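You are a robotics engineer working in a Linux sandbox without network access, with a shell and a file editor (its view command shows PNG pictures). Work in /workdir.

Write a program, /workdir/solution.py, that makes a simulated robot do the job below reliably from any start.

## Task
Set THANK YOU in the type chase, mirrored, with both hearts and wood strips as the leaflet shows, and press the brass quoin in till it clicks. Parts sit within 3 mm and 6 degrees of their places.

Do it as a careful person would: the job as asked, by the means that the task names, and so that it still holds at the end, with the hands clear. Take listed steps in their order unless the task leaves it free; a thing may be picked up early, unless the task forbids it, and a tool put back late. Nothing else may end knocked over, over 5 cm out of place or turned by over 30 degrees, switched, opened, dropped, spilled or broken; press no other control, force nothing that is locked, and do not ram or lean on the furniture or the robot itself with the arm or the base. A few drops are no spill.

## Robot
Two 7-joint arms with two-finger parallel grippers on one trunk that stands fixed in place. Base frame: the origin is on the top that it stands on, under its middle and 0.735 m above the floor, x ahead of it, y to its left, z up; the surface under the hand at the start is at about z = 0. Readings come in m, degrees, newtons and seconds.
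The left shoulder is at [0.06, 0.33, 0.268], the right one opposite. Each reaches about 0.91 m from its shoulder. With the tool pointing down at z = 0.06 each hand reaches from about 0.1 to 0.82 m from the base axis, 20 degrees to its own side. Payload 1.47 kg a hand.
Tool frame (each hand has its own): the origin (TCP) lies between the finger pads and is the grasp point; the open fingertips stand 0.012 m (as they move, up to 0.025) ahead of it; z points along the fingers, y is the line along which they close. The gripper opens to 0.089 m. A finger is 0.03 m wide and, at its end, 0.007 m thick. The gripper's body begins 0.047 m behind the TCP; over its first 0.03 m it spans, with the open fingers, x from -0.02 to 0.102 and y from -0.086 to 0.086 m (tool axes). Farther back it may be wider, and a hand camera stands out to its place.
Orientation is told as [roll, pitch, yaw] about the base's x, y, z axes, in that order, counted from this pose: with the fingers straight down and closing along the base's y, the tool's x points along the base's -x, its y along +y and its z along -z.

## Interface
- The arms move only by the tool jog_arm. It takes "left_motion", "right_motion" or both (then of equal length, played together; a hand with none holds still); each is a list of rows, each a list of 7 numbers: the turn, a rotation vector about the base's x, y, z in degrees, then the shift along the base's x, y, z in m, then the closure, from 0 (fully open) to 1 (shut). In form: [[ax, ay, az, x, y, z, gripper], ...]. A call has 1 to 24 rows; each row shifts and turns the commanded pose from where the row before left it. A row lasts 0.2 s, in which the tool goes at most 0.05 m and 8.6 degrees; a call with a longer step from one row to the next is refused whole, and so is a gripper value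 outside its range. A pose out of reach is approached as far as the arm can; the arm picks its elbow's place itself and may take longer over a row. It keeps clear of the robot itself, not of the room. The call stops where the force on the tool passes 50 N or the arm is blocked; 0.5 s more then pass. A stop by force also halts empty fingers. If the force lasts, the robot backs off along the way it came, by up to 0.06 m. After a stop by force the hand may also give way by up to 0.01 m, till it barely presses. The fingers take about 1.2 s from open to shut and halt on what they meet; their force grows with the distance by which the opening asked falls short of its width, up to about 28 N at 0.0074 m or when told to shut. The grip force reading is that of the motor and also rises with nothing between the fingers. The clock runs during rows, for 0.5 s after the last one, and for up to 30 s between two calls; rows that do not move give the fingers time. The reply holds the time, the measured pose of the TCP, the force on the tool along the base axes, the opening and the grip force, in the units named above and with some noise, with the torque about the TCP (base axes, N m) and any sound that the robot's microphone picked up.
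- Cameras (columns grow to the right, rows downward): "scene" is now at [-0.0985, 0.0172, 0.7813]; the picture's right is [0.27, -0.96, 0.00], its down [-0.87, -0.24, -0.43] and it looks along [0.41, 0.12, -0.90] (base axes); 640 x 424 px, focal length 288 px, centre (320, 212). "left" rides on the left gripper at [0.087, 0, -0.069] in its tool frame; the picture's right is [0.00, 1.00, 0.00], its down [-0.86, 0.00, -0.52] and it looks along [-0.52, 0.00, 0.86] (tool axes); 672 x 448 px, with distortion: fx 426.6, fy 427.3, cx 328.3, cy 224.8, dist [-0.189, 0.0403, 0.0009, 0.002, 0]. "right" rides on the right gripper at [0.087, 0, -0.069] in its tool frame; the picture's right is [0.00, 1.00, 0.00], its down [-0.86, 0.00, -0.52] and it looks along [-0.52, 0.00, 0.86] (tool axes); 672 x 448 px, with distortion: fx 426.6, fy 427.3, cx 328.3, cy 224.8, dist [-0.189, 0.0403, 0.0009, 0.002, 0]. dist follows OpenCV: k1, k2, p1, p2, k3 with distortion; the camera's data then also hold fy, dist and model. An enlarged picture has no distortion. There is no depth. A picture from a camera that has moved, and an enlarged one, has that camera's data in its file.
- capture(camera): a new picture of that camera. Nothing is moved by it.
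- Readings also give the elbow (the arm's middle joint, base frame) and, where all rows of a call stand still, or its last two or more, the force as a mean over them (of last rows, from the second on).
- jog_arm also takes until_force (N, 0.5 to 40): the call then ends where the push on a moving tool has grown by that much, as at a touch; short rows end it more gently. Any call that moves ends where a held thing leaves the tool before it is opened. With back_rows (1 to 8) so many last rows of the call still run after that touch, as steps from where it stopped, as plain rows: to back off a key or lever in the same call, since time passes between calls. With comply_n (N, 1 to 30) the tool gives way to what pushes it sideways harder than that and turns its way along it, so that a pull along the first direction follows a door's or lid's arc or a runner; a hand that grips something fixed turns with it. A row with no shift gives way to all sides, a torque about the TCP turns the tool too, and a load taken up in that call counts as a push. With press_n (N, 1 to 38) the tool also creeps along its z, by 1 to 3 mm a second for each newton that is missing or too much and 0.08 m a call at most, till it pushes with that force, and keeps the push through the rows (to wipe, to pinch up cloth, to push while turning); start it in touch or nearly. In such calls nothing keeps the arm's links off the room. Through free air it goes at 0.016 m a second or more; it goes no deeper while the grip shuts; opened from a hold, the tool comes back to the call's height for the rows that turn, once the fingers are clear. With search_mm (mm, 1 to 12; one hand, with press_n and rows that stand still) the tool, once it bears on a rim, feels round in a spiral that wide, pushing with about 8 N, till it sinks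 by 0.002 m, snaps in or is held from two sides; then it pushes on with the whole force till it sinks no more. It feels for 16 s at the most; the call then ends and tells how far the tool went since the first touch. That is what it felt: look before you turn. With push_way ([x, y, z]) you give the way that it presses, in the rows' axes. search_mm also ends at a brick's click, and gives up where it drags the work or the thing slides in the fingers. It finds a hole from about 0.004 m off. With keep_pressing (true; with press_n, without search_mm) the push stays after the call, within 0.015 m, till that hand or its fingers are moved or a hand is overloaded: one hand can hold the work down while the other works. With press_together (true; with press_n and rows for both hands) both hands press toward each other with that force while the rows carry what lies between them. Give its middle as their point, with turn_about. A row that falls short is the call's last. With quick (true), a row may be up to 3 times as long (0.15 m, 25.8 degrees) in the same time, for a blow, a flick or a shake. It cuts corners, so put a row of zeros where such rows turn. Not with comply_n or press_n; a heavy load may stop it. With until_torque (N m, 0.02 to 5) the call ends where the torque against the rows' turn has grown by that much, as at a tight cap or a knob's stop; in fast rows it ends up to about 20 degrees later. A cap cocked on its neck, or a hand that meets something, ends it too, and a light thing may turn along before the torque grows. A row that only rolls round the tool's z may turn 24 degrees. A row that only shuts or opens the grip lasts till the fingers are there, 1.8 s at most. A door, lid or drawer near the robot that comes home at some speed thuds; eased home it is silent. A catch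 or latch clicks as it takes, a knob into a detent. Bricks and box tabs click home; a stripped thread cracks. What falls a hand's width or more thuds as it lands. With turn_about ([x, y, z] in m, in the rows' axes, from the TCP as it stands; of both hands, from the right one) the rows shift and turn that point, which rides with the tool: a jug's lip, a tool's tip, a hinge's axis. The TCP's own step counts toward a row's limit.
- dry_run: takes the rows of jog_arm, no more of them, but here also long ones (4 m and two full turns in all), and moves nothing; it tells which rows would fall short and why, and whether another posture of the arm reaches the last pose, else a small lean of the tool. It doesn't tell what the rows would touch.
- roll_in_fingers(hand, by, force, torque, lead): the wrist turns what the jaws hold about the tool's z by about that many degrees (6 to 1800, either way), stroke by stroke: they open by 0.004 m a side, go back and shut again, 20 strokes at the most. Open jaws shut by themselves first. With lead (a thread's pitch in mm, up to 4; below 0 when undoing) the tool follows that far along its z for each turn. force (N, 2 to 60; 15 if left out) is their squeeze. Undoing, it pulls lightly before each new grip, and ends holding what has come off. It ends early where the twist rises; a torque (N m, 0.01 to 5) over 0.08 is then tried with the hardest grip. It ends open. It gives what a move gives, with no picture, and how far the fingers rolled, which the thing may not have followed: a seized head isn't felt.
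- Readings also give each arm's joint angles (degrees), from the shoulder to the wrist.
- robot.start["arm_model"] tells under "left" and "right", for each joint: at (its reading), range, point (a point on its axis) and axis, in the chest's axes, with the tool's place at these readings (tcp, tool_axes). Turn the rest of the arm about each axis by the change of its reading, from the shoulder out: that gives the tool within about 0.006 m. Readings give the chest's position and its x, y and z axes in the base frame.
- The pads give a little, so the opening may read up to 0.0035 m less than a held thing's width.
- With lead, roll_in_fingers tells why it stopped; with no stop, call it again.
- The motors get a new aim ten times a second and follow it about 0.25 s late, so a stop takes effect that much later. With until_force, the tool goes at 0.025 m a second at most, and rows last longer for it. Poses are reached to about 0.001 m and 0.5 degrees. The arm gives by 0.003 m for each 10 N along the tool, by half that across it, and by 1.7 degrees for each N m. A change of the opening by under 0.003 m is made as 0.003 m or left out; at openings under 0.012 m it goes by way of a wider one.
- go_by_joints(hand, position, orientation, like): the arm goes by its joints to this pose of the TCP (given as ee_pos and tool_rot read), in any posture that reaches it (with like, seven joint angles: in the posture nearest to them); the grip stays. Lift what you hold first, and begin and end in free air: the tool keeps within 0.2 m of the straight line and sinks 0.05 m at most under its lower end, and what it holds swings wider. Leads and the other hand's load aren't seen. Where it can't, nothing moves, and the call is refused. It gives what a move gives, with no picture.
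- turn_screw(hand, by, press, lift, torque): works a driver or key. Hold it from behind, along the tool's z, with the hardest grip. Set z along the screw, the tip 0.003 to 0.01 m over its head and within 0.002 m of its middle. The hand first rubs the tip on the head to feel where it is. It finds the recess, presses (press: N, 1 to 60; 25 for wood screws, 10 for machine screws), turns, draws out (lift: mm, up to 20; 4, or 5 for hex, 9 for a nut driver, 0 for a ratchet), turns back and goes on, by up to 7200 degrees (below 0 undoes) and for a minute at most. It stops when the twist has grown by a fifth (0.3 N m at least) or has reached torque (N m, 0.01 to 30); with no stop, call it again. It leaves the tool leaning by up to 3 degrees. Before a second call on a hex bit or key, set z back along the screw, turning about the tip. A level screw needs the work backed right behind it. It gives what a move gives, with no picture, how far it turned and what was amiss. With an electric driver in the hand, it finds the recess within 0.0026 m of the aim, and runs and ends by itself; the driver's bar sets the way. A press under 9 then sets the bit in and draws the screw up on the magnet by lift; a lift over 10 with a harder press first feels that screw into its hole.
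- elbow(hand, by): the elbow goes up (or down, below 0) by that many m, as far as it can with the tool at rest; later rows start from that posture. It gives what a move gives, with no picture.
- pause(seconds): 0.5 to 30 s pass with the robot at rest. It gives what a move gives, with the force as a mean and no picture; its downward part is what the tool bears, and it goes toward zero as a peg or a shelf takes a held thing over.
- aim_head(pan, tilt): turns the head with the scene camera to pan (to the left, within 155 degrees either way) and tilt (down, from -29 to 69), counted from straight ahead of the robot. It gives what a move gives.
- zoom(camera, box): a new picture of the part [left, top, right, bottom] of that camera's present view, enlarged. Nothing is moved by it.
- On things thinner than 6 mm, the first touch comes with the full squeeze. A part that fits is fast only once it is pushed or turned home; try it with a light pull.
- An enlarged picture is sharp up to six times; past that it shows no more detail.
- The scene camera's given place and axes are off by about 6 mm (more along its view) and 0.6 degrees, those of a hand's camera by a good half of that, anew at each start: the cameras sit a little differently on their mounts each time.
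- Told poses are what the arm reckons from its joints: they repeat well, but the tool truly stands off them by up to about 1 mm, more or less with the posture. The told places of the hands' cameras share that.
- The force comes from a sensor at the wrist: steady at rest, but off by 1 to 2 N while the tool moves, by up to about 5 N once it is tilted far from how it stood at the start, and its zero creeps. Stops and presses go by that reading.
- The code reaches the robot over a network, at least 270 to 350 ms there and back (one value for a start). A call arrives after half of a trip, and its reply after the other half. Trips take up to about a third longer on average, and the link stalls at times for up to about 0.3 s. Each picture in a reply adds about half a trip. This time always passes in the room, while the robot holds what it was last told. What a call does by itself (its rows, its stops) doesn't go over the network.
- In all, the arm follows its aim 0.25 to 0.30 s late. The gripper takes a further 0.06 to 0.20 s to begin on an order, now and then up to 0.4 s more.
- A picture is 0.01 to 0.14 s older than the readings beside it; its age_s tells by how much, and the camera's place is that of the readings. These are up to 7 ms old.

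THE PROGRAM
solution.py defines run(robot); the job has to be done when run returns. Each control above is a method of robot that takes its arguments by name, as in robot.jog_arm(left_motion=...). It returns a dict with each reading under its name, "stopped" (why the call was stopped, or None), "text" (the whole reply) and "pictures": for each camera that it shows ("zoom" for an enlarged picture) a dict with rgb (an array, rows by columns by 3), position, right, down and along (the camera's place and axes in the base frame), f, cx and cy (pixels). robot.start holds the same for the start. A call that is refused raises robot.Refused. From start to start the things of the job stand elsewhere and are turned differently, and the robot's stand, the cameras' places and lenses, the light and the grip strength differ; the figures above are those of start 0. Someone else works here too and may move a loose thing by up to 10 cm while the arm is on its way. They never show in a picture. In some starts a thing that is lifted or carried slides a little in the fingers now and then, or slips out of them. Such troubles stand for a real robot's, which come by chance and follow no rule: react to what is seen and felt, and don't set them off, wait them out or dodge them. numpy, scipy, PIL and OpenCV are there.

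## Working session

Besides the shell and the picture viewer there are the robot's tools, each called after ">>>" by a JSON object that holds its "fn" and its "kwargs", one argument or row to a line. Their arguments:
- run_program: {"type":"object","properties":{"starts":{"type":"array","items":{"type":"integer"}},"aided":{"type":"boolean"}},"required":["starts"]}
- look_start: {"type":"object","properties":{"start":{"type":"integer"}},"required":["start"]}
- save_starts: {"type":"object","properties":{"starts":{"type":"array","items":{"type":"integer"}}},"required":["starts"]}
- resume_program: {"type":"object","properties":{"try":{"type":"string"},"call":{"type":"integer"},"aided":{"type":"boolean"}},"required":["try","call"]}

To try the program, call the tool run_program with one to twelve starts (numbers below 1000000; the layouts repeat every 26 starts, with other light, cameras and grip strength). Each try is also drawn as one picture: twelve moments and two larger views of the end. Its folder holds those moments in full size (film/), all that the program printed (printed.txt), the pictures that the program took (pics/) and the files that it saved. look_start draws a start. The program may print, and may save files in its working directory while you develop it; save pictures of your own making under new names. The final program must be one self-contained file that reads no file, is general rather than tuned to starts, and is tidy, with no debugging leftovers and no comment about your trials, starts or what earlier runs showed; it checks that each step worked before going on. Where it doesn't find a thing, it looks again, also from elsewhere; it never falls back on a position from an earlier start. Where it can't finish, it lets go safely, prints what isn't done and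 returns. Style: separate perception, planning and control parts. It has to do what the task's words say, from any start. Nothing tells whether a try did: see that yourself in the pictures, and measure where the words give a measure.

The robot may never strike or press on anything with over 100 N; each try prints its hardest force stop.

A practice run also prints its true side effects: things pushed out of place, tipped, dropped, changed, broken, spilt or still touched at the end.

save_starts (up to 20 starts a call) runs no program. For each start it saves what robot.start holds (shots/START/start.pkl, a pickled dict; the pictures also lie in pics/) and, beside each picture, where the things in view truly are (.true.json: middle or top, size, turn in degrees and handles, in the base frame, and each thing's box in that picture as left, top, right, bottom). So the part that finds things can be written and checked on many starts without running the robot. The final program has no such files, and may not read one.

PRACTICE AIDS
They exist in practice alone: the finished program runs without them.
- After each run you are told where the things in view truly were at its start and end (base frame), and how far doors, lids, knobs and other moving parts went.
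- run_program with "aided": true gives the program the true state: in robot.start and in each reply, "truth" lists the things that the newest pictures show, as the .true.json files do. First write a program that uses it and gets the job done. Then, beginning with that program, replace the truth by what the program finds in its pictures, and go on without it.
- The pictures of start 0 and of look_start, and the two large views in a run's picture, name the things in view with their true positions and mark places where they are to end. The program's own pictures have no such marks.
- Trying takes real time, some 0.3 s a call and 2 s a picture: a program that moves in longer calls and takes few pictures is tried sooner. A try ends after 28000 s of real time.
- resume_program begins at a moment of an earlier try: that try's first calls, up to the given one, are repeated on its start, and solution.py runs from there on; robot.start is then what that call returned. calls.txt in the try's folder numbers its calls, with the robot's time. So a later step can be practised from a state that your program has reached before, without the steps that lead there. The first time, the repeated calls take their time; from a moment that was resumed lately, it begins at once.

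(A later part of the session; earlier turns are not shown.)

```bash
cd /workdir && cat src/20_see.py src/21_find.py
```

```text
# =============================================================================
# Perception: pictures and the fitting of shapes
# =============================================================================

def told_camera(picture):
    pose = pose_of(picture["position"])
    pose[:3, :3] = Rotation.from_matrix(np.c_[picture["right"], picture["down"], picture["along"]]).as_matrix()
    return pose


class View:
    """A picture, scaled so that the grey of the table is 1, with its camera."""

    def __init__(self, picture, camera_pose):
        self.pose = camera_pose
        self.focal = np.array([picture["f"], picture.get("fy", picture["f"])])
        self.centre = np.array([picture["cx"], picture["cy"]]) - 0.5
        self.distortion = np.array(picture.get("dist", np.zeros(5)))
        rgb = picture["rgb"].astype(np.float32)
        self.glare = (rgb.min(-1) > 238).astype(np.float32)
        self.rgb = self.evenly_lit(rgb / self.grey_of(rgb))
        self.size = np.array(rgb.shape[1::-1])

    @staticmethod
    def grey_of(rgb):
        colours = cv2.resize(rgb, None, fx=0.2, fy=0.2, interpolation=cv2.INTER_AREA).reshape(-1, 3) + 1
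        colours = colours[(colours[:, 1] > 55) & (colours.max(1) < 248)]
        if len(colours) < 50:
            return np.float32(128)
        chroma = np.diff(np.log(colours), axis=1)
        typical = np.array([-0.02, -0.04])
        for width in (0.16, 0.08):
            offness = abs(chroma - typical).max(1)
            grey = offness <= max(width, np.percentile(offness, 3))
            typical = np.median(chroma[grey], axis=0)
        ratios = np.exp([-typical[0], 0, typical[1]])
        return (ratios * np.median(colours[grey, 1])).astype(np.float32)

    @staticmethod
    def evenly_lit(rgb):
        """The picture without broad shadows, which show on whatever is grey."""
        small = cv2.resize(rgb, None, fx=0.125, fy=0.125, interpolation=cv2.INTER_AREA)
        grey = ((np.ptp(small, axis=-1) < 0.1 * small[..., 1]) & (small[..., 1] > 0.33)).astype(np.float32)
        total, weight = (cv2.GaussianBlur(image, (0, 0), 3) + 0.01 for image in (grey * small[..., 1], grey))
        return rgb / cv2.resize((total / weight).clip(max=1), rgb.shape[1::-1])[..., None]

    @property
    def eye(self):
        return self.pose[:3, 3]

    def project(self, points):
        local = (points - self.eye) @ self.pose[:3, :3]
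        depth = np.maximum(local[..., 2], 1e-4)
        x, y = local[..., 0] / depth, local[..., 1] / depth
        k1, k2, p1, p2 = self.distortion[:4]
        r2 = np.minimum(x * x + y * y, 2.5)
        gain = 1 + k1 * r2 + k2 * r2 * r2
        skew = 2 * (p1 * y + p2 * x).clip(-0.01, 0.01)
        return np.stack([x * (gain + skew) + p2 * r2, y * (gain + skew) + p1 * r2], -1) * self.focal + self.centre

    def shows(self, pixels, border=4):
        return ((pixels >= border) & (pixels <= self.size - 1 - border)).all(-1)

    def plane_points(self, pixels, height):
        """Where the rays of an undistorted picture meet a level plane."""
        rays = np.c_[(pixels - self.centre) / self.focal, np.ones(len(pixels))] @ self.pose[:3, :3].T
        return self.eye + rays * ((height - self.eye[2]) / np.minimum(rays[:, 2:], -1e-3))

    @property
    def middle(self):
        """The place on the table that the camera looks at."""
        return self.plane_points(self.centre[None], 0)[0]

    def steps(self, blur):
        """The change of colour across an edge of about that blur, along columns and rows."""
        smooth = cv2.GaussianBlur(self.rgb, (0, 0), blur)
        gain = 2.5 * np.hypot(blur, 0.8) / 8
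        return np.stack([cv2.Sobel(smooth, -1, *order, scale=gain) for order in ((1, 0), (0, 1))], 2)


def sample(image, pixels):
    pixels = pixels.astype(np.float32)
    return cv2.remap(image, pixels[..., 0], pixels[..., 1], cv2.INTER_LINEAR, borderMode=cv2.BORDER_REPLICATE)


def hidden(points, eye, things):
    """Which points have one of the things between themselves and the eye."""
    covered = np.zeros(len(points), bool)
    for thing in things:
        into = inverse(thing.pose)
        starts = apply(into, points)
        rays = apply(into, eye) - starts
        for faces in thing.shape.solids:
            rate = rays @ faces[:, :3].T
            crossing = -(starts @ faces[:, :3].T + faces[:, 3] + 0.1 * MM) / np.where(rate == 0, 1e-12, rate)
            covered |= np.where(rate < 0, crossing, 0).max(1).clip(0) < np.where(rate < 0, 1, crossing).min(1).clip(max=1)
    return covered


class Outline:
    """The points of a thing's outline that a view shows, with their outward directions."""

    def __init__(self, view, thing, blockers):
        point, tangent, face, other_face, tint = thing.shape.samples.swapaxes(0, 1)
        sight = apply(inverse(thing.pose), view.eye) - point
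        shown, other_shown = (face * sight).sum(1) > 0, (other_face * sight).sum(1) > 0
        inked = (tint == INK_TINT).all(1)
        on_top = (shown & (face[:, 2] > 0.99)) | (other_shown & (other_face[:, 2] > 0.99))
        crease = on_top & shown & other_shown & ~inked
        keep = np.flatnonzero((shown != other_shown) | crease)
        outward = unit(face + other_face) * np.where(crease[:, None], [1, 1, 0], 1)
        beside = point + 0.3 * MM * unit(face + other_face) - 0.05 * unit(sight) * ~crease[:, None]
        keep = keep[inked[keep] | ~hidden(apply(thing.pose, beside[keep]), view.eye, [thing])]
        whole = max(len(keep), 1)
        placed = apply(thing.pose, point[keep])
        keep = keep[view.shows(view.project(placed)) & ~hidden(placed, view.eye, blockers)]
        self.share = len(keep) / whole
        self.points, self.tints = point[keep], tint[keep]
        self.crease, self.on_side = crease[keep], ~(on_top | inked)[keep]
        self.pixels = view.project(apply(thing.pose, self.points))

        def moved(pose, shift=0):
            return (view.project(apply(pose, self.points + shift)) - self.pixels) / 1e-5

        self.along = unit(moved(thing.pose, 1e-5 * tangent[keep]))
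        across = self.along[:, ::-1] * [-1, 1]
        outward = moved(thing.pose, 1e-5 * outward[keep])
        self.across = across * np.sign((across * outward).sum(1, keepdims=True))
        self.motion = np.stack([moved(thing.pose @ nudge(1e-5 * axis)) for axis in np.eye(6)], -1)

    def contrast(self, steps, rows=slice(None)):
        """How well colour steps (... x points x 3) in the outward direction suit the materials."""
        tints = self.tints[rows]
        return np.where(tints.any(1), -(steps * tints).sum(-1), 3 * np.linalg.norm(steps, axis=-1))

    def support(self, confirmed):
        """The share that is confirmed. A side face shows by its foot or, if it is dark, by its top."""
        sides = min(confirmed[self.crease | self.on_side].sum(), self.on_side.sum())
        return (confirmed[~(self.crease | self.on_side)].sum() + sides) / max((~self.crease).sum(), 1)

    def nearest_edges(self, image, span):
        """For each point, the outward distance in pixels to the likeliest edge, and its contrast."""
        offsets = np.arange(-span - 1.5, span + 1.6, 0.5)
        line = self.pixels + offsets[:, None, None] * self.across
        colours = sum(sample(image, line + k * self.along) for k in (-1.5, 0, 1.5)) / 3
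        contrast = self.contrast(1.5 * (colours[4:] - colours[:-4]))
        before, here, after = contrast[:-2], contrast[1:-1], contrast[2:]
        offsets = offsets[3:-3]
        merit = here.clip(0) * (here >= before) * (here > after) * np.exp(-(offsets[:, None] / span) ** 2)
        best = merit.argmax(0), np.arange(len(self.pixels))
        bend = np.minimum(before[best] - 2 * here[best] + after[best], -1e-9)
        found = merit[best] > 0
        return found * (offsets[best[0]] + 0.25 * (before[best] - after[best]) / bend), found * here[best]


TRIALS = np.random.default_rng(0).uniform(-1, 1, (2000, 6)) * (np.arange(2000) > 0)[:, None]


def align(view, thing, spread, blockers):
    """The pose within the spread that puts the outline best on the picture's edges."""
    pose = thing.pose
    while True:
        outline = Outline(view, Thing(thing.shape, pose), blockers)
        if len(outline.pixels) < 12:
            return pose
        rows = slice(0, None, 1 + len(outline.pixels) // 150)
        reach = np.linalg.norm(outline.motion * spread, axis=1).mean(0).max()
        if reach < 2.5:
            return pose
        pixels = outline.pixels[rows] + np.einsum("nij,tj->tni", outline.motion[rows], TRIALS * spread)
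        pixels = pixels.round().clip(0, view.size - 1).astype(int)
        steps = view.steps(max(0.8, reach / 10))[pixels[..., 1], pixels[..., 0]]
        contrast = outline.contrast(np.einsum("tnic,ni->tnc", steps, outline.across[rows]), rows).clip(0)
        pose = pose @ nudge(TRIALS[(contrast / (contrast + 0.4)).mean(1).argmax()] * spread)
        spread = spread * 0.3


def locate(view, guess, spread, blockers=()):
    """Fit a thing to a picture. The spread bounds the guess's error along and about its own axes."""
    spread = np.asarray(spread, float)
    pose = align(view, guess, spread, blockers)
    image = cv2.GaussianBlur(view.rgb, (0, 0), 0.7)
    support = 0.0
    for span in (4, 3, 2, 2):
        outline = Outline(view, Thing(guess.shape, pose), blockers)
        if len(outline.pixels) < 12 or outline.share < 0.2:
            return Thing(guess.shape, pose, 0.0)
        offsets, contrast = outline.nearest_edges(image, span)
        slopes = np.einsum("ni,nij->nj", outline.across, outline.motion)
        strayed = as_vector(inverse(guess.pose) @ pose)
        step = np.zeros(6)
        for _ in range(4):
            weights = (contrast / 0.5).clip(0, 1) ** 2 / (1 + ((offsets - slopes @ step) / (0.25 * span)) ** 2) / 4
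            normal = (slopes.T * weights) @ slopes + np.diag(4 / spread ** 2)
            step = np.linalg.solve(normal, (slopes.T * weights) @ offsets - 4 * strayed / spread ** 2)
        pose = pose @ nudge(step)
        support = outline.support((contrast > 0.15) & (abs(offsets - slopes @ step) < 1.0))
    return Thing(guess.shape, pose, support)


# =============================================================================
# Perception: finding things
# =============================================================================

ON_TABLE = np.array([4 * MM, 4 * MM, 2 * MM, 0.5 * DEG, 0.5 * DEG, 5 * DEG])
FROM_AFAR = ON_TABLE * [1, 1, 3, 1.5, 1.5, 1]
GOOD_SUPPORT = 0.72


def ramp(value, low, high):
    return ((value - low) / (high - low)).clip(0, 1)


def materials(rgb, glare):
    """Maps of how much each pixel looks like each material."""
    logs = np.log(cv2.GaussianBlur(rgb, (0, 0), 0.6) + 0.03)
    red, yellow = logs[..., 0] - logs[..., 1], logs[..., 1] - logs[..., 2]
    lit = ramp(logs[..., 1], -1.9, -1.5)
    return {
        "wood": ramp(yellow, 0.1, 0.2) * ramp(red, 0.05, 0.12) * ramp(logs[..., 1], -1.4, -1.0),
        "ink": (rgb[..., 1] - 0.6 * rgb[..., 2]),
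        "strip": ramp(red, 0.17, 0.28) * ramp(red, 0.7, 0.55) * ramp(yellow, 0.08, 0.16) * ramp(yellow, 0.6, 0.5) * lit,
        "quoin": np.maximum(ramp(yellow - red, 0.2, 0.35) * ramp(red, -0.1, 0) * lit, glare),
        "chase": ramp(-red, 0.04, 0.18) * lit,
    }


class Stencil:
    """A family of shapes drawn from above in every direction, to be matched with a map."""

    def __init__(self, shapes, material, cell, turn_step, least_score):
        self.shapes, self.material, self.cell, self.least_score = shapes, material, cell, least_score
        self.height = shapes[0].size[2] + (RELIEF / 2 if shapes[0].glyph else -2 * MM)
        rim = 0 if shapes[0].glyph else max(7 * MM, 3 * cell)
        self.half = int(max(np.linalg.norm(s.size[:2] / 2 + rim) for s in shapes) / cell) + 1
        self.entries, patterns, windows = [], [], []
        for shape in shapes:
            period = np.pi / 2 if shape is CHASE else np.pi if shape.reversible else 2 * np.pi
            for yaw in np.arange(0, period - 1e-6, turn_step):
                half = shape.size[:2] / 2
                outlines = shape.glyph or ([half, CHASE_INSIDE / 2] if shape is CHASE else [half])
                window = self.drawn([half + rim], yaw)
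                pattern = self.drawn(outlines, yaw) * (-1 if shape.glyph else 1)
                pattern = (pattern - np.average(pattern, weights=window)) * window
                self.entries.append((shape, yaw))
                patterns.append(pattern / np.linalg.norm(pattern))
                windows.append(window)
        self.patterns, self.windows = np.array(patterns, np.float32).T, np.array(windows, np.float32).T

    def drawn(self, outlines, yaw):
        """Polygons, or rectangles given by their half sizes, filled in."""
        side = 2 * self.half + 1
        polygons = [o if o.ndim == 2 else o * [(1, 1), (1, -1), (-1, -1), (-1, 1)] for o in outlines]
        polygons = [(p @ pose_of(yaw=yaw)[:2, :2].T / self.cell + side / 2) * 6 - 0.5 for p in polygons]
        canvas = cv2.fillPoly(np.zeros((6 * side, 6 * side), np.float32), [p.round().astype(np.int32) for p in polygons], 1)
        return cv2.resize(canvas, (side, side), interpolation=cv2.INTER_AREA).ravel()

    def matches(self, view, centre, radius, blockers):
        """Likely things around a place, the best first."""
        count = int(radius / self.cell) + self.half
        ticks = np.arange(-count, count + 1) * self.cell
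        points = np.stack([*np.meshgrid(centre[0] + ticks, centre[1] + ticks), np.full((len(ticks),) * 2, self.height)], -1)
        pixels = view.project(points)
        blur = max(0.3, 0.35 * self.cell * view.focal[0] / np.linalg.norm(points[count, count] - view.eye))
        shown = view.shows(pixels, 0)
        maps = materials(sample(cv2.GaussianBlur(view.rgb, (0, 0), blur), pixels), sample(view.glare, pixels))
        mask = maps[self.material] * shown
        wide = np.ones((2 * self.half + 1,) * 2, np.uint8)
        mask -= cv2.morphologyEx(mask, cv2.MORPH_OPEN, wide)
        if self.shapes[0].glyph:
            image, likely = maps["ink"] * shown, cv2.blur(mask, (int(0.03 / self.cell),) * 2) > 0.22
        elif self.shapes[0] is CHASE:
            image, likely = mask, (cv2.blur(mask, wide.shape) > 0.025) & (mask < 0.5)
        else:
            image, likely = mask, cv2.blur(mask, (int(0.01 / self.cell),) * 2) > 0.5
        rows, columns = np.nonzero(likely[self.half:-self.half, self.half:-self.half])
        places = points[rows + self.half, columns + self.half]
        keep = (np.linalg.norm(places[:, :2] - centre[:2], axis=1) < radius) & ~hidden(places, view.eye, blockers)
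        rows, columns, places = rows[keep], columns[keep], places[keep]
        patches = np.lib.stride_tricks.sliding_window_view(image.astype(np.float32), wide.shape)
        found = []
        for first in range(0, len(rows), 1000):
            part = slice(first, first + 1000)
            patch = patches[rows[part], columns[part]].reshape(-1, wide.size)
            variance = patch ** 2 @ self.windows - (patch @ self.windows) ** 2 / self.windows.sum(0)
            scores = patch @ self.patterns / np.sqrt(variance.clip(0) + 0.002 * self.windows.sum(0))
            found += [(scores[i, k], k, places[part][i]) for i, k in enumerate(scores.argmax(1))
                      if scores[i, k] > self.least_score]
        things = []
        for score, entry, place in sorted(found, key=lambda match: -match[0]):
            shape, yaw = self.entries[entry]
            thing = Thing(shape, pose_of((*place[:2], 0), yaw), score)
            near = [t for t in things if apart(t.pose, thing.pose) < 0.4 * shape.size.max()]
            if len(near) < 2 and all(t.shape is not shape and t.support < score + 0.1 for t in near):
                things.append(thing)
        return things


@functools.cache
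def stencils():
    return [Stencil(list(BLOCKS.values()), "wood", 1.5 * MM, 6 * DEG, 0.68),
            Stencil([STRIP], "strip", 3 * MM, 3 * DEG, 0.74),
            Stencil([QUOIN], "quoin", 2 * MM, 8 * DEG, 0.74),
            Stencil([CHASE], "chase", 4 * MM, 3 * DEG, 0.5)]


def turned_to_lugs(view, chase):
    """The chase turned by quarters so that its lugs lie where the picture is green."""
    lugs, beside = (block_of(xs, (-61, -59, -57), [13]) * MM for xs in ((-31, -28, 28, 31), (-45, -12, 12, 45)))

    def greenness(pose, points):
        colours = sample(view.rgb, view.project(apply(pose, points))[None])[0] + 0.03
        return np.log(colours[:, 1] / colours[:, 0]).mean()

    poses = [chase.pose @ pose_of(yaw=quarter * np.pi / 2) for quarter in range(4)]
    return Thing(CHASE, max(poses, key=lambda pose: greenness(pose, lugs) - greenness(pose, beside)))


def detect(view, shapes, centre, radius, blockers, spread=ON_TABLE, expected=()):
    """The things of these shapes' families that lie on the table around a place."""
    matches = [Thing(thing.shape, thing.pose, 0.7) for thing in expected]
    for stencil in stencils():
        if stencil.shapes[0] in shapes:
            matches += stencil.matches(view, centre, radius, blockers)
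    fitted = []
    for match in matches:
        if match.shape is CHASE:
            rough = spread * [1.8, 1.8, 1, 1, 1, 1]
            thing = locate(view, turned_to_lugs(view, locate(view, match, rough, blockers)), rough, blockers)
        else:
            thing = locate(view, match, spread, blockers)
        if thing.support > GOOD_SUPPORT and Outline(view, thing, ()).share > 0.85:
            fitted.append((thing.support + match.support, thing))
    things = []
    for _, thing in sorted(fitted, key=lambda entry: -entry[0]):
        if all(apart(thing.pose, other.pose) > 0.02 for other in things):
            things.append(thing)
    return things


class Lines:
    """The straight lines in a picture without distortion."""

    DIRECTIONS = 18

    def __init__(self, view, blockers):
        self.view = view
        grey = (view.rgb.mean(-1).clip(0) ** 0.6 * 170).clip(0, 255).astype(np.uint8)
        ends = cv2.createLineSegmentDetector(quant=1.0).detect(grey)[0].reshape(-1, 2, 2)
        ends = ends[np.linalg.norm(ends[:, 1] - ends[:, 0], axis=1) > 14]
        self.ends = ends[~hidden(view.plane_points(ends.mean(1), -0.01), view.eye, blockers)]
        directions = self.direction_of(self.ends[:, 1] - self.ends[:, 0])
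        self.distances = []
        for direction in range(self.DIRECTIONS):
            near = abs((directions - direction - 0.5 + self.DIRECTIONS / 2) % self.DIRECTIONS - self.DIRECTIONS / 2) < 1
            canvas = cv2.polylines(np.ones(grey.shape, np.uint8), list(self.ends[near].round().astype(np.int32)), False, 0)
            self.distances.append(cv2.distanceTransform(canvas, cv2.DIST_L2, 3))
        self.distances = np.array(self.distances)

    def direction_of(self, vectors):
        return np.arctan2(vectors[..., 1], vectors[..., 0]) / np.pi % 1 * self.DIRECTIONS

    def covered_length(self, pixels, along, tolerance):
        """How many different cells of the picture have an outline's point on a line."""
        column, row = np.moveaxis(pixels.round().clip(0, self.view.size - 1).astype(int), -1, 0)
        direction = self.direction_of(along).astype(int) % self.DIRECTIONS
        on_line = self.view.shows(pixels) & (self.distances[direction, row, column] <= tolerance)
        cells = np.sort(on_line * (row // 8 * 1000 + column // 8), axis=-1)
        return (np.diff(cells, axis=-1) > 0).sum(-1)

    def stand_guesses(self):
        """Poses at which the foot or the top edge of a leaflet lies along one of the long lines."""
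        poses = []
        for ends, (depth, height) in itertools.product(self.ends, ((-0.0965, 0), (0.055, 0.265))):
            a, b = self.view.plane_points(ends, height)
            spare = STAND.size[0] - np.linalg.norm(b - a)
            if -0.02 < spare < 0.32 and np.linalg.norm(a[:2]) < 1.1:
                for yaw in np.arctan2(b[1] - a[1], b[0] - a[0]) + np.array([0, np.pi]):
                    edge = pose_of((a + b) / 2, yaw)
                    poses += [edge @ pose_of((x, -depth, -height))
                              for x in np.linspace(-spare / 2, spare / 2, int(spare / 0.012) + 3)]
        return np.array(poses).reshape(-1, 4, 4)


def find_stands(view):
    """The leaflets on their stands, the plainest first."""
    stands = []
    point, tangent = STAND.samples[::5, 0], STAND.samples[::5, 1]
    while True:
        lines = Lines(view, stands)
        poses = lines.stand_guesses()
        pixels, ahead = (view.project(points @ poses[:, :3, :3].swapaxes(1, 2) + poses[:, None, :3, 3])
                         for points in (point, point + MM * tangent))
        tried, best, best_merit = [], None, 0
        for pose in poses[np.argsort(-lines.covered_length(pixels, ahead - pixels, 2.5))]:
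            if len(tried) == 12:
                break
            if any(apart(pose, other.pose) < 0.17 for other in stands) or any(
                    abs(pose - other).max() < 0.05 for other in tried):
                continue
            tried.append(pose)
            stand = locate(view, Thing(STAND, pose), [0.012, 0.012, 2 * MM, 0.3 * DEG, 0.3 * DEG, 2 * DEG], stands)
            outline = Outline(view, stand, stands)
            covered, whole = (lines.covered_length(outline.pixels, outline.along, t) for t in (1.5, np.inf))
            stand.support = covered / max(whole, 1)
            if covered - 0.5 * whole > best_merit:
                best, best_merit = stand, covered - 0.5 * whole
        if best_merit < 5:
            return stands
        stands.append(best)


HAND_CAMERA = pose_of((0.087, 0, -0.069), pitch=-31 * DEG) @ pose_of(yaw=90 * DEG)


def hand_camera_mount(picture, opening):
    """The true pose of a hand's camera in the tool frame, from where it sees the fingers."""
    fingers = locate(View(picture, HAND_CAMERA), Thing(fingers_shape(opening), np.eye(4)), [0.01] * 3 + [0.6 * DEG] * 3)
    return inverse(fingers.pose) @ HAND_CAMERA


def camera_correction(camera_pose, as_seen, as_they_are):
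    """The move of a camera that brings the things that it saw onto their better known places."""
    pairs = [(apply(a.pose, [0, 0, a.shape.size[2]]), apply(b.pose, [0, 0, b.shape.size[2]]))
             for a in as_seen for b in as_they_are if a.shape is b.shape and apart(a.pose, b.pose) < 0.04]
    if len(pairs) < 3:
        return None
    seen, known = np.array(pairs).swapaxes(0, 1)
    rays = unit(apply(inverse(camera_pose), seen))
    spread = np.array([6 * MM, 6 * MM, 15 * MM, 0.6 * DEG, 0.6 * DEG, 0.6 * DEG])

    def misfit(change):
        return np.r_[(unit(apply(inverse(camera_pose @ nudge(change * spread)), known)) - rays).ravel() / 0.002, change]

    change = least_squares(misfit, np.zeros(6), loss="soft_l1").x
    return camera_pose @ nudge(change * spread) @ inverse(camera_pose)
```

```bash
cd /workdir && cat src/22_world.py src/30_kin.py src/31_paths.py
```

```text
class World:
    """What is known of the things on the table."""

    def __init__(self):
        self.chase = None
        self.stands = []
        self.loose = []
        self.seated = {}        # for each filled slot, its part as posed in the chase
        self.places = []        # where the job's things have been seen

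    def in_chase(self, thing):
        """A thing that is posed in the chase, posed on the table."""
        return Thing(thing.shape, self.chase.pose @ thing.pose)

    def around(self, part):
        """The other things of the job."""
        others = [other for other in self.loose if other is not part]
        return [self.chase, *others, *map(self.in_chase, self.seated.values())]

    def work_area(self, spacing):
        """A grid of places between those where the job's things have lain."""
        corners = np.array(self.places)
        grid = np.stack(np.meshgrid(*map(np.arange, corners.min(0), corners.max(0), (spacing, spacing))), -1).reshape(-1, 2)
        sides = ConvexHull(corners).equations
        return grid[(grid @ sides[:, :2].T + sides[:, 2]).max(1) < 0]

    def note_chase(self, view, blockers=()):
        blockers = [*blockers, *self.stands, *map(self.in_chase, self.seated.values())]
        chase = locate(view, self.chase, ON_TABLE * [2, 2, 1, 1, 1, 0.4], blockers)
        if chase.support < GOOD_SUPPORT:
            raise Setback("the chase is not where it was")
        self.chase = Thing(CHASE, level(chase.pose))

    def note_seated(self, view, slot, blockers=()):
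        """Measure how the part in a slot lies."""
        others = [self.in_chase(part) for other, part in self.seated.items() if other is not slot]
        spread = [3 * MM, 3 * MM, 3 * MM, 3 * DEG, 3 * DEG if slot.shape.glyph else DEG, 2 * DEG]
        part = locate(view, self.in_chase(self.seated[slot]), spread, [*blockers, self.chase, *others])
        self.seated[slot] = Thing(slot.shape, inverse(self.chase.pose) @ part.pose, part.support)
        return self.seated[slot]

    def on_table(self, things):
        """Those of the things that are parts outside the chase, laid flat."""
        return [Thing(thing.shape, level(thing.pose), thing.support) for thing in things if thing.shape in PARTS
                and abs(apply(inverse(self.chase.pose), thing.pose[:3, 3])[:2] / CHASE.size[:2]).max() > 0.5]

    def note_loose(self, view, centre, blockers):
        """Bring the parts around a place up to date, and tell which of them were seen."""
        expected = [part for part in self.loose if np.linalg.norm(part.pose[:3, 3] - centre) < 0.1]
        seen = []
        for found in self.on_table(detect(view, PARTS, centre, 0.13, [*blockers, *self.stands], ON_TABLE * 1.5, expected)):
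            alike = [part for part in self.loose if part.shape is found.shape and part not in seen]
            part = min(alike, key=lambda part: apart(part.pose, found.pose), default=None)
            if part and apart(part.pose, found.pose) < 0.12:
                part.pose = min(found.likenesses(), key=lambda pose: abs(pose - part.pose).sum())
                seen.append(part)
        return seen

    def missing(self):
        """The shapes that the open slots need beyond the loose parts."""
        needed = [slot.shape for slot in SLOTS if slot not in self.seated]
        for part in self.loose:
            needed.remove(part.shape)
        return needed

    def take_stock(self, sightings):
        """Choose the chase and the loose parts from what several views have shown."""
        sightings = sorted(sightings, key=lambda thing: -thing.support)
        chase = next((thing for thing in sightings if thing.shape is CHASE), self.chase)
        if not chase:
            return
        self.chase, self.loose = Thing(CHASE, level(chase.pose)), []
        for part in self.on_table(sightings):
            if part.shape in self.missing() and all(apart(part.pose, other.pose) > 0.02 for other in self.loose):
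                self.loose.append(part)
        self.places += [thing.pose[:2, 3] for thing in [self.chase, *self.loose]]


# =============================================================================
# Planning: kinematics and clearances
# =============================================================================

SHOULDER = {"left": np.array([0.06, 0.33, 0.268]), "right": np.array([0.06, -0.33, 0.268])}
MIRROR = {"left": np.array([-1, 1, -1, 1, -1, 1, -1.0]), "right": np.ones(7)}
JOINT_LOW = np.radians([-175, -116, -175, -3, -175, -95, -175])
JOINT_HIGH = np.radians([175, 118, 175, 181, 175, 178, 175])
LINK_OFFSETS = np.array([[0, 0, 0], [0, 0, 0], [0, 0, 0], [0.0525, 0, 0.293],
                         [-0.0775, 0, 0.3425], [0, 0, 0], [-0.076, 0, 0.247]])
FLANGE_TO_TOOL = np.array([-1, -1, 1.0])
TOOL_DOWN = np.diag([-1.0, 1, -1, 1])

# Capsules (link, from, to, radius) of the right arm; link -1 is its fixed column.
LINK_CAPSULES = [
    (-1, (0, 0, -0.25), (0, 0, -0.05), 0.047),
    (-1, (-0.075, 0, -0.24), (-0.06, 0, -0.24), 0.022),
    (0, (0, -0.015, 0), (0, 0.02, 0), 0.05),
    (1, (0, 0.08, 0), (0, 0.08, 0.13), 0.046),
    (1, (0, 0.04, 0.135), (0, 0, 0.135), 0.046),
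    (1, (0, 0, 0.17), (0, 0, 0.2), 0.044),
    (2, (0.015, 0.005, 0.23), (0.0525, 0.02, 0.293), 0.046),
    (3, (0, -0.02, 0), (0, -0.08, 0), 0.045),
    (3, (-0.025, -0.075, 0.025), (-0.0775, -0.055, 0.075), 0.042),
    (3, (-0.0775, -0.02, 0.09), (-0.0775, 0, 0.18), 0.04),
    (4, (0, -0.015, -0.13), (0, -0.05, -0.07), 0.035),
    (4, (0, -0.05, -0.035), (0, -0.05, 0), 0.035),
    (5, (0, -0.015, 0), (0, 0.02, 0), 0.037),
    (5, (-0.04, 0.005, 0.005), (-0.04, 0.005, 0.03), 0.04),
    (5, (-0.076, 0, 0), (-0.076, 0, 0.08), 0.04),
]
HEAD_POST_CAPSULES = [
    ((0, 0, 0), (0, 0, 0.025), 0.052),
    ((0.045, 0, 0.1), (-0.1, 0, 0.1), 0.028),
    ((-0.012, 0, 0.12), (-0.13, 0, 0.7), 0.022),
    ((-0.14, 0, 0.76), (-0.13, 0, 0.8), 0.07),
]


def capsule_spheres(start, end, radius):
    count = int(np.ceil(np.linalg.norm(np.subtract(end, start)) / (0.8 * radius))) + 1
    return np.c_[np.linspace(start, end, count), np.full(count, radius)]


LINK_SPHERES = np.vstack([capsule_spheres(*c[1:]) for c in LINK_CAPSULES])
LINK_OF_SPHERE = np.concatenate([[c[0]] * len(capsule_spheres(*c[1:])) for c in LINK_CAPSULES])
HEAD_POST = np.vstack([capsule_spheres(*c) for c in HEAD_POST_CAPSULES])


def hand_spheres(opening):
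    """Spheres around the gripper and its camera, in the tool frame."""
    tip = fingertip(opening)
    knuckle = (0.041 + 0.42 * opening, -0.049 - 0.4 * max(opening - 0.045, 0))
    spheres = [(0.094, 0, -0.083, 0.023), (0.06, 0, -0.11, 0.012),
               (-0.045, 0, -0.097, 0.022), (-0.045, 0, -0.113, 0.022)]
    for side in (1, -1):
        spheres += [(0, side * 0.02, z, 0.036) for z in (-0.085, -0.11, -0.135)]
        spheres += [(x, side * 0.035, -0.065, 0.018) for x in (-0.011, 0.011)]
        spheres += [(0, side * knuckle[0], knuckle[1], 0.012), (0, side * 0.04, -0.18, 0.014),
                    (0, side * (opening / 2 + 0.009), tip - 0.046, 0.015)]
        spheres += [(x, side * (opening / 2 + 0.005), tip - z, 0.009)
                    for x in (-0.008, 0.008) for z in (0.008, 0.026)]
    return np.array(spheres)


def turns(angles, axis):
    """Rotation matrices about y (axis 1) or z (axis 2) for an array of angles."""
    c, s = np.cos(angles), np.sin(angles)
    one, nil = np.ones_like(c), np.zeros_like(c)
    entries = [c, -s, nil, s, c, nil, nil, nil, one] if axis == 2 else [c, nil, s, nil, one, nil, -s, nil, c]
    return np.stack(entries, -1).reshape(np.shape(angles) + (3, 3))


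def link_frames(hand, postures):
    """Origins and axes of the column, the six links and the tool for N postures."""
    axes = [np.broadcast_to(np.eye(3), (len(postures), 3, 3))]
    origins = [np.broadcast_to(SHOULDER[hand], (len(postures), 3))]
    for joint in range(7):
        origins.append(origins[-1] + axes[-1] @ LINK_OFFSETS[joint])
        axes.append(axes[-1] @ turns(postures[:, joint], 1 if joint % 2 else 2))
    axes[-1] = axes[-1] * FLANGE_TO_TOOL
    return np.stack(origins, 1), np.stack(axes, 1)


def tool_pose(hand, posture):
    origins, axes = link_frames(hand, posture[None])
    pose = np.eye(4)
    pose[:3, :3], pose[:3, 3] = axes[0, -1], origins[0, -1]
    return pose


def within_limits(postures):
    return ((postures > JOINT_LOW + 4 * DEG) & (postures < JOINT_HIGH - 4 * DEG)).all(-1)


def all_postures(hand, pose):
    """Postures that reach a tool pose, one family for each angle of the last joint."""
    outward = pose[:2, 3] - SHOULDER[hand][:2]
    upright = np.arctan2(outward[1], outward[0]) - yaw_of(pose)
    q7 = (upright + np.radians(np.arange(0, 360, 3)) + np.pi) % (2 * np.pi) - np.pi
    wrist_axes = (pose[:3, :3] * FLANGE_TO_TOOL) @ turns(-q7, 2)
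    wrist = pose[:3, 3] - wrist_axes @ LINK_OFFSETS[6] - SHOULDER[hand]
    upper, fore = LINK_OFFSETS[3], LINK_OFFSETS[4]
    cosine = ((wrist ** 2).sum(1) - upper @ upper - fore @ fore) / (
        2 * np.linalg.norm(upper) * np.linalg.norm(fore))
    q4 = np.arccos(cosine.clip(-1, 1)) + np.arctan2(upper[0], upper[2]) - np.arctan2(fore[0], fore[2])
    in_fore = np.einsum("nji,j->ni", turns(q4, 1), upper) + fore
    in_wrist = np.einsum("nji,nj->ni", wrist_axes, wrist)
    radius = np.hypot(in_wrist[:, 0], in_wrist[:, 2]) + 1e-9
    solvable = (abs(cosine) < 1) & (abs(in_fore[:, 2]) < radius)
    found = []
    for wrist_way, shoulder_way in itertools.product((1, -1), repeat=2):
        q6 = (np.arctan2(-in_wrist[:, 0], in_wrist[:, 2])
              + wrist_way * np.arccos((in_fore[:, 2] / radius).clip(-1, 1)))
        bent = np.einsum("nij,nj->ni", turns(q6, 1), in_wrist)
        q5 = np.arctan2(in_fore[:, 1], in_fore[:, 0]) - np.arctan2(bent[:, 1], bent[:, 0])
        m = shoulder_way * wrist_axes @ turns(-q6, 1) @ turns(-q5, 2) @ turns(-q4, 1)
        q = np.stack([np.arctan2(m[:, 1, 2], m[:, 0, 2]),
                      shoulder_way * np.arccos((shoulder_way * m[:, 2, 2]).clip(-1, 1)),
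                      np.arctan2(m[:, 2, 1], -m[:, 2, 0]), q4, q5, q6, q7], 1)
        q = (q + np.pi) % (2 * np.pi) - np.pi
        q[:, 3] = q4
        found.append(q[solvable & within_limits(q)])
    return np.concatenate(found)


def upright_posture(hand, bearing, reach, height, last_joint):
    """The posture with the tool straight down and the elbow in the plane of the arm."""
    upper, fore, tool = LINK_OFFSETS[3], LINK_OFFSETS[4], LINK_OFFSETS[6]
    out, up = reach + tool[0], height + tool[2] - SHOULDER[hand][2]
    a, b = np.linalg.norm(upper), np.linalg.norm(fore)
    c = min(np.hypot(out, up), a + b - 0.01)
    upper_bend, fore_bend = np.arctan2(upper[0], upper[2]), np.arctan2(fore[0], fore[2])
    q4 = np.arccos((c * c - a * a - b * b) / (2 * a * b)) + upper_bend - fore_bend
    q2 = np.arctan2(out, up) - np.arccos((a * a + c * c - b * b) / (2 * a * c)) - upper_bend
    return np.array([bearing, q2, 0, q4, 0, np.pi - q2 - q4, last_joint])


def arm_spheres(hand, postures, in_tool):
    """Centres (N x M x 3), radii and link numbers of an arm's spheres; the hand is link 6."""
    local = np.vstack([LINK_SPHERES * [1, MIRROR[hand][0], 1, 1], in_tool])
    links = np.r_[LINK_OF_SPHERE, np.full(len(in_tool), 6)]
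    origins, axes = link_frames(hand, postures)
    centres = origins[:, links + 1] + np.einsum("nmij,mj->nmi", axes[:, links + 1], local[:, :3])
    return centres, local[:, 3], links


def sphere_gaps(centres, radii, other_centres, other_radii):
    """The smallest gap between two sets of spheres, for each posture."""
    squared = ((centres ** 2).sum(-1)[..., None] + (other_centres ** 2).sum(-1)[..., None, :]
               - 2 * centres @ np.swapaxes(other_centres, -1, -2))
    return (np.sqrt(squared.clip(0)) - radii[:, None] - other_radii).min((-1, -2))


# =============================================================================
# Planning: postures and routes
# =============================================================================

FULL_OPENING = 0.0889
ABOVE_PARTS = 0.036     # a hand that keeps above this passes over everything but the leaflets
ABOVE_LEAFLETS = 0.29
HOVER = 0.046           # the height at which parts are carried
LEAST_GAP = 5 * MM
USUAL_GAP = 15 * MM
LEVERS = np.array([0.55, 0.55, 0.35, 0.5, 0.28, 0.28, 0.11])
PARKED = {hand: upright_posture(hand, -MIRROR[hand][0] * 165 * DEG, 0.36, 0.35, 0) for hand in HANDS}


class Space:
    """The room that an arm has among the leaflets, the head's post, the other arm and its own links."""

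    def __init__(self, hand, stands, opening, load=(), other_posture=None, floor=ABOVE_PARTS):
        self.hand, self.stands, self.floor = hand, stands, floor
        self.in_tool = np.vstack([hand_spheres(opening), np.reshape(load, (-1, 4))])
        other_posture = PARKED[OTHER[hand]] if other_posture is None else other_posture
        centres, radii, _ = arm_spheres(OTHER[hand], other_posture[None], hand_spheres(FULL_OPENING))
        self.fixed = np.vstack([HEAD_POST, np.c_[centres[0], radii]])

    def measure(self, postures):
        """For each posture, its smallest gap and the height of its lowest point."""
        centres, radii, links = arm_spheres(self.hand, postures, self.in_tool)
        outer = links >= 2
        gaps = [sphere_gaps(centres[:, outer], radii[outer], self.fixed[:, :3], self.fixed[:, 3])]
        gaps += [(stand.distances(centres[:, outer]) - radii[outer]).min(1) for stand in self.stands]
        for link in range(3, 7):
            own, inner = links == link, links <= link - 3
            gaps.append(sphere_gaps(centres[:, own], radii[own], centres[:, inner], radii[inner]))
        return np.min(gaps, axis=0), (centres[:, outer, 2] - radii[outer]).min(1)

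    def reach(self, hover, poses, near=None):
        """The best posture for a hover pose from which the tool can go on to nearby poses, and its cost."""
        postures = all_postures(self.hand, hover)
        costs = (0.4 * abs(postures[:, 2]) + abs(postures[:, 4])
                 + 4 * (abs(postures[:, 6]) - 150 * DEG).clip(0) + 2 * (20 * DEG - abs(postures[:, 3])).clip(0))
        if near is not None:
            costs += abs(postures - near)[:, 2:6].sum(1)
        others = [all_postures(self.hand, pose) for pose in poses]
        if not all(map(len, [postures, *others])):
            return None, np.inf
        best = None, np.inf
        for batch in np.array_split(np.argsort(costs), 1 + len(costs) // 12):
            if costs[batch[0]] > best[1]:
                break
            gaps = self.measure(postures[batch])[0]
            for options in others:
                changes = cdist(postures[batch] * LEVERS, options * LEVERS)
                gaps = np.minimum(gaps, self.measure(options[changes.argmin(1)])[0])
                gaps[changes.min(1) > 0.2] = 0
            total = np.where(gaps > LEAST_GAP, costs[batch] + 40 * (0.03 - gaps).clip(0), np.inf)
            if total.min() < best[1]:
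                best = postures[batch[total.argmin()]], total.min()
        return best

    def waypoints(self, start, goal, ceiling, random):
        """Postures through which a route might lead."""
        height = (tool_pose(self.hand, goal)[2, 3] + 5 * MM, max(ceiling, self.floor + 0.1))
        ranges = np.array([(-170 * DEG, 170 * DEG), (0.2, 0.7), height, (-165 * DEG, 165 * DEG)])
        places = random.uniform(*ranges.T, (300, 4))
        places[:150, 2] = height[0]
        upright = [upright_posture(self.hand, *place) for place in places]
        between = start + random.uniform(-0.3, 1.3, (400, 1)).clip(0, 1) * (goal - start)
        scattered = between + random.normal(size=(400, 7)) * random.uniform(0.01, 0.16, (400, 1)) / LEVERS
        postures = np.vstack([upright, scattered])
        return postures[within_limits(postures)]

    def route(self, start, goal, ceiling=0.45):
        """Postures from start to goal with free straight moves between them, or None."""
        end_gaps, end_heights = self.measure(np.array([start, goal]))
        margin, floor = min(USUAL_GAP, end_gaps.min() - MM), min(self.floor, end_heights.min() - MM)
        ceiling = max(ceiling, end_heights.max() + 0.02)

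        def free(postures):
            gaps, heights = self.measure(postures)
            return (gaps > margin) & (heights > floor) & (heights < ceiling)

        def joined(a, b):
            postures = np.linspace(a, b, int(abs(b - a) @ LEVERS / 0.015) + 3)
            return free(postures[1::6]).all() and free(postures).all()

        if joined(start, goal):
            return [goal]
        nodes, random = np.array([start, goal]), np.random.default_rng(0)
        for _ in range(3):
            postures = self.waypoints(start, goal, ceiling, random)
            nodes = np.vstack([nodes, postures[free(postures)]])
            path = cheapest_path(nodes, joined)
            if path:
                return shortened(path, joined)
        return None


def cheapest_path(nodes, joined):
    """A path from the first node to the second; moves are only checked once a path would use them."""
    costs = cdist(nodes * LEVERS, nodes * LEVERS) ** 2
    costs[costs > np.sort(costs, axis=1)[:, min(25, len(nodes) - 1), None]] = 0
    checked = set()
    for _ in range(80):
        previous = dijkstra(costs, directed=False, indices=1, return_predecessors=True)[1]
        if previous[0] < 0:
            break
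        path = [0]
        while path[-1] != 1:
            path.append(previous[path[-1]])
        moves = set(itertools.pairwise(path))
        blocked = [(a, b) for a, b in moves - checked if not joined(nodes[a], nodes[b])]
        if not blocked:
            return list(nodes[path])
        checked |= moves
        for a, b in blocked:
            costs[a, b] = costs[b, a] = 0
    return None


def shortened(path, joined):
    """The path without its start and without the postures that it can skip."""
    here, kept = 0, []
    while here < len(path) - 1:
        here = next(k for k in range(len(path) - 1, here, -1) if k == here + 1 or joined(path[here], path[k]))
        kept.append(path[here])
    return kept
```

```bash
cd /workdir && cat src/32_grips.py src/40_arm.py
```

```text
# =============================================================================
# Planning: grips and transfers
# =============================================================================

FINGER_HALF_WIDTH = 16 * MM
FINGER_THICKNESS = 7 * MM
FINGER_PLAY = 4 * MM            # between an open finger and the part
ENTRY_GAP = 2.5 * MM            # a block is lowered this far from its neighbours, then slid up to them
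STRIP_GAP = 10.5 * MM           # room for a finger between a strip and the line before it
STRIP_LEAN = 15 * DEG
PUSHING_OPENING = 38 * MM
CARRYING_CEILING = 0.09


@dataclass(eq=False)
class Grip:
    tool: np.ndarray    # the tool's pose in the part
    width: float

    @classmethod
    def at(cls, shape, tip, yaw, pitch=0.0):
        """The grip with the middle of the fingertips at that point of the part."""
        width = shape.size[1 if abs(np.cos(yaw)) > 0.5 else 0]
        return cls(pose_of(tip, yaw, pitch) @ pose_of((0, 0, fingertip(width))) @ TOOL_DOWN, width)

    @property
    def opening(self):
        return self.width + 2 * FINGER_PLAY

    def load(self, shape):
        """Small spheres on the held part, in the tool frame."""
        x, y, z = shape.size
        points = block_of(np.linspace(-x / 2, x / 2, 2 + int(x / 0.025)), both(y / 2), (0, z))
        return np.c_[apply(inverse(self.tool), points), np.zeros(len(points))]


def setting_grips(shape):
    """Shallow grips that leave the fingers above the chase's walls and clear of the block set before."""
    if shape.glyph:
        tip = (shape.size[0] / 2 - FINGER_HALF_WIDTH - 2 * MM, 0, shape.size[2] - 7 * MM)
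    else:
        tip = (0, 0, shape.size[2] - 5.5 * MM)
    return [Grip.at(shape, tip, yaw) for yaw in (0, np.pi)]


def moving_grips(shape):
    """Deep grips, also leaning ones, that only serve to bring a part to a better place."""
    places, yaws = ((0, 0.03, -0.03), (0, np.pi)) if shape is STRIP else ((0,), np.arange(4) * np.pi / 2)
    return [Grip.at(shape, (x, 0, max(shape.size[2] - 10 * MM, 4 * MM + FINGER_HALF_WIDTH * abs(np.sin(pitch)))), yaw, pitch)
            for pitch in np.radians([0, 15, -15, 30, -30]) for x in places for yaw in yaws]


def finger_gap(tool, opening, things):
    """The smallest gap between the ends of the open fingers and the things."""
    across = np.linspace(-FINGER_HALF_WIDTH, FINGER_HALF_WIDTH, 9)
    points = np.vstack([block_of(across, (0, FINGER_THICKNESS), (0, -8 * MM, -16 * MM)),
                        block_of(across[2:-2], [2 * FINGER_THICKNESS], (-10 * MM, -18 * MM))])
    points += [0, opening / 2, fingertip(opening)]
    points = apply(tool, np.vstack([points, points * [1, -1, 1]]))
    return min([thing.distances(points).min() for thing in things], default=np.inf)


def entry_pose(slot):
    """Where in the chase a part is lowered."""
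    if slot.shape is STRIP:
        edge = pose_of((0, -STRIP.size[1] / 2, 0))
        return shifted(slot.pose, y=-STRIP_GAP) @ edge @ pose_of(roll=STRIP_LEAN) @ inverse(edge)
    return slot.pose if slot.shape is QUOIN else shifted(slot.pose, -ENTRY_GAP, -ENTRY_GAP)


def hovering(pose, height=0.0):
    """A pose that belongs to a part whose foot is at that height, with the part raised for carrying."""
    return shifted(pose, z=HOVER - height)


@dataclass(eq=False)
class Transfer:
    """How one hand takes a part, and where it brings it."""
    hand: str
    part: Thing
    grip: Grip
    turned: bool        # whether the part is taken as if it lay the other way round
    pick: np.ndarray    # postures over the part and over its goal
    put: np.ndarray
    spot: np.ndarray    # a place on the table, or None for the part's slot
    cost: float


@dataclass(eq=False)
class Touch:
    """How one hand pushes a part home; the poses are the tool's, in the chase."""
    hand: str
    posture: np.ndarray
    opening: float
    start: np.ndarray
    end: np.ndarray
    cost: float


class Planner:
    """Chooses hands, grips and postures in the world as it is known."""

    def __init__(self, world):
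        self.world = world

    def space(self, hand, opening, load=()):
        return Space(hand, self.world.stands, opening, load)

    def reach_part(self, hand, shape, pose, grip, neighbours, near=None):
        """The posture over a part on the table, and its cost."""
        tool = pose @ grip.tool
        gap = finger_gap(tool, grip.opening, neighbours)
        if gap < MM:
            return None, np.inf
        posture, cost = self.space(hand, grip.opening, grip.load(shape)).reach(hovering(tool, pose[2, 3]), [tool], near)
        return posture, cost + 100 * max(5 * MM - gap, 0)

    def reach_slot(self, hand, slot, grip, near=None):
        tool = self.world.chase.pose @ entry_pose(slot) @ grip.tool
        return self.space(hand, grip.opening, grip.load(slot.shape)).reach(hovering(tool, CHASE_FLOOR), [tool], near)

    def carrying_route(self, hand, shape, grip, start, goal):
        """A route with a part in the hand, close to the table where that is possible."""
        space = self.space(hand, grip.opening, grip.load(shape))
        return space.route(start, goal, CARRYING_CEILING) or space.route(start, goal)

    def first_feasible(self, transfers):
        for transfer in sorted(transfers, key=lambda t: t.cost)[:4]:
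            if transfer.cost < np.inf and self.carrying_route(
                    transfer.hand, transfer.part.shape, transfer.grip, transfer.pick, transfer.put):
                return transfer
        return None

    def direct_transfers(self, part, entries, neighbours):
        for hand, grip, put, put_cost in entries:
            for turned, pose in enumerate(part.likenesses()):
                pick, cost = self.reach_part(hand, part.shape, pose, grip, neighbours, put)
                yield Transfer(hand, part, grip, bool(turned), pick, put, None, cost + put_cost)

    def spots(self, part, neighbours):
        """Poses on bare table between the job's things, the handiest first."""
        poses = [pose_of((*place, 0), yaw) for place in self.world.work_area(0.025) for yaw in np.arange(6) * np.pi / 3]
        x, y = part.shape.size[:2] / 2
        outline = block_of(np.linspace(-x, x, 3 + int(x / 0.01)), (-y, 0, y), [6 * MM])
        poses = np.array(poses)
        points = outline @ poses[:, :3, :3].swapaxes(1, 2) + poses[:, None, :3, 3]
        room = np.min([thing.distances(points).min(1) for thing in neighbours + self.world.stands], axis=0)
        reaches = np.array([np.linalg.norm(poses[:, :2, 3] - SHOULDER[hand][:2], axis=1) for hand in HANDS])
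        from_post = np.linalg.norm(poses[:, :2, 3], axis=1)
        costs = (0.3 - reaches.min(0)).clip(0) + (reaches.max(0) - 0.65).clip(0) + (0.2 - from_post).clip(0) - room.clip(max=0.04)
        return [poses[k] for k in np.argsort(costs, kind="stable") if room[k] > 0.02]

    def staged_transfer(self, part, entries, neighbours):
        """A transfer to a spot from which the part can go to its slot."""
        picks = [(hand, grip, *self.reach_part(hand, part.shape, part.pose, grip, neighbours))
                 for hand in HANDS for grip in moving_grips(part.shape)]
        picks = [(hand, grip, pick, cost + tilt_of(grip.tool @ TOOL_DOWN) + 10 * abs(grip.tool[0, 3]) * (part.shape is STRIP))
                 for hand, grip, pick, cost in picks if pick is not None]
        picks = sorted(picks, key=lambda pick: pick[3])[:4]
        transfers = []
        for spot in self.spots(part, neighbours)[:240:5]:
            onward = min(t.cost for t in self.direct_transfers(Thing(part.shape, spot), entries, neighbours))
            for hand, grip, pick, cost in picks if onward < np.inf else ():
                put, put_cost = self.reach_part(hand, part.shape, spot, grip, neighbours, pick)
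                if put is not None:
                    transfers.append(Transfer(hand, part, grip, False, pick, put, spot, 1 + cost + put_cost + onward))
            if len(transfers) > 12:
                break
        return self.first_feasible(transfers)

    def transfer(self, slot, busy_hand):
        """The best way to bring one of the fitting loose parts to a slot, or nearer to it."""
        entries = [(hand, grip, *self.reach_slot(hand, slot, grip)) for hand in HANDS for grip in setting_grips(slot.shape)]
        entries = [(hand, grip, put, cost + 0.1 * (hand != busy_hand)) for hand, grip, put, cost in entries if put is not None]
        parts = [part for part in self.world.loose if part.shape is slot.shape and entries]
        options = [self.first_feasible([t for part in parts
                                        for t in self.direct_transfers(part, entries, self.world.around(part))])]
        if not options[0] or options[0].cost > 2:
            options += [self.staged_transfer(part, entries, self.world.around(part)) for part in parts]
        return min(filter(None, options), key=lambda t: t.cost, default=None)

    def touch(self, slot, busy_hand):
        """How to push a strip home with the back of one finger, or to press the quoin with both."""
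        if slot.shape is STRIP:
            opening = PUSHING_OPENING
            end = shifted(slot.pose, y=-STRIP.size[1] / 2 - FINGER_THICKNESS - opening / 2, z=4 * MM)
            start = shifted(end, y=-STRIP_GAP - 5.5 * MM)
        else:
            opening = 0.0
            end = shifted(slot.pose, z=slot.shape.size[2])
            start = shifted(end, z=12 * MM)
        touches = []
        for hand, yaw in itertools.product(HANDS, (0, np.pi)):
            tool = pose_of((0, 0, fingertip(opening)), yaw) @ TOOL_DOWN
            low = [self.world.chase.pose @ pose @ tool for pose in (start, end)]
            posture, cost = self.space(hand, opening).reach(hovering(low[0], start[2, 3] - 10 * MM), low)
            touches.append(Touch(hand, posture, opening, start @ tool, end @ tool, cost + 0.3 * (hand != busy_hand)))
        return min((t for t in touches if t.posture is not None), key=lambda t: t.cost, default=None)


# =============================================================================
# Control: the robot
# =============================================================================

class Rig:
    """The robot's controls and its newest readings."""

    def __init__(self, robot):
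        self.robot, self.readings = robot, robot.start

    def call(self, control, **arguments):
        try:
            reply = getattr(self.robot, control)(**arguments)
        except self.robot.Refused as refusal:
            raise Setback(f"{control} was refused: {refusal}") from refusal
        if "clock" in reply and "left_ee_pos" in reply:
            self.readings = reply
        return reply

    def picture(self, camera, box=None):
        reply = self.call("zoom", camera=camera, box=box) if box else self.call("capture", camera=camera)
        return reply["pictures"]["zoom" if box else camera]


class Arm:
    """One arm, with the pose and the opening that were last asked of it."""

    def __init__(self, rig, hand):
        self.rig, self.hand = rig, hand
        self.aim, self.aimed_opening = self.pose, FULL_OPENING
        self.mount = HAND_CAMERA

    def reading(self, name):
        return self.rig.readings[f"{self.hand}_{name}"]

    @property
    def pose(self):
        return pose_of(self.reading("ee_pos"), *np.radians(self.reading("tool_rot"))[::-1]) @ TOOL_DOWN

    @property
    def posture(self):
        return np.radians(self.reading("joint angles")) * MIRROR[self.hand]

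    @property
    def opening(self):
        return self.reading("grip_width")

    @property
    def fingers(self):
        return Thing(fingers_shape(self.opening), self.pose)

    def look(self):
        return View(self.rig.picture(self.hand), self.pose @ self.mount)

    def play(self, step, count, **options):
        row = [*np.degrees(step[3:]), *step[:3], 1 - self.aimed_opening / FULL_OPENING]
        return self.rig.call("jog_arm", **{f"{self.hand}_motion": [list(map(float, row))] * count}, **options)

    def set_opening(self, opening):
        if opening != self.aimed_opening:
            self.aimed_opening = opening
            self.play(np.zeros(6), 1)

    def jog(self, goal, stride=15 * MM, until_force=None):
        """Move straight to a pose; tell whether a touch ended the move."""
        start, shift = self.aim, goal[:3, 3] - self.aim[:3, 3]
        turn = Rotation.from_matrix(goal[:3, :3] @ start[:3, :3].T).as_rotvec()
        count = int(min(max(np.linalg.norm(shift) / stride, np.linalg.norm(turn) / (6 * DEG)), 23)) + 1
        options = {"until_force": until_force} if until_force else {}
        stopped = self.play(np.r_[shift, turn] / count, count, **options)["stopped"]
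        self.aim = goal
        if not stopped and np.linalg.norm(self.pose[:3, 3] - goal[:3, 3]) < 4 * MM:
            return False
        if until_force and "as much as was asked" in (stopped or ""):
            share = (self.pose[:3, 3] - start[:3, 3]) @ shift / (shift @ shift)
            self.aim = pose_of(start[:3, 3] + share * shift) @ nudge(np.r_[0, 0, 0, share * turn]) @ pose_of(-start[:3, 3]) @ start
            return True
        self.aim = self.pose
        raise Setback(f"the {self.hand} hand did not get there: {stopped}")

    def feel(self, shift, force, stride=2 * MM):
        """Move by a shift or up to a touch."""
        return self.jog(shifted(self.aim, *shift), stride, force)

    def lift(self, height):
        self.jog(shifted(self.aim, z=height))

    def follow(self, route):
        """Go through postures, in steps short enough to keep to the straight lines between them."""
        for goal in route:
            start = self.posture
            count = int((abs(goal - start) * LEVERS).max() / 0.35) + 1
            for posture in np.linspace(start, goal, count + 1)[1:]:
                pose = tool_pose(self.hand, posture)
                angles = Rotation.from_matrix((pose @ TOOL_DOWN)[:3, :3]).as_euler("xyz", degrees=True)
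                stopped = self.rig.call("go_by_joints", hand=self.hand, position=pose[:3, 3].tolist(), orientation=angles.tolist(),
                                        like=(np.degrees(posture) * MIRROR[self.hand]).tolist())["stopped"]
                self.aim = self.pose if stopped else pose
                if stopped:
                    raise Setback(f"the {self.hand} arm was stopped: {stopped}")
```

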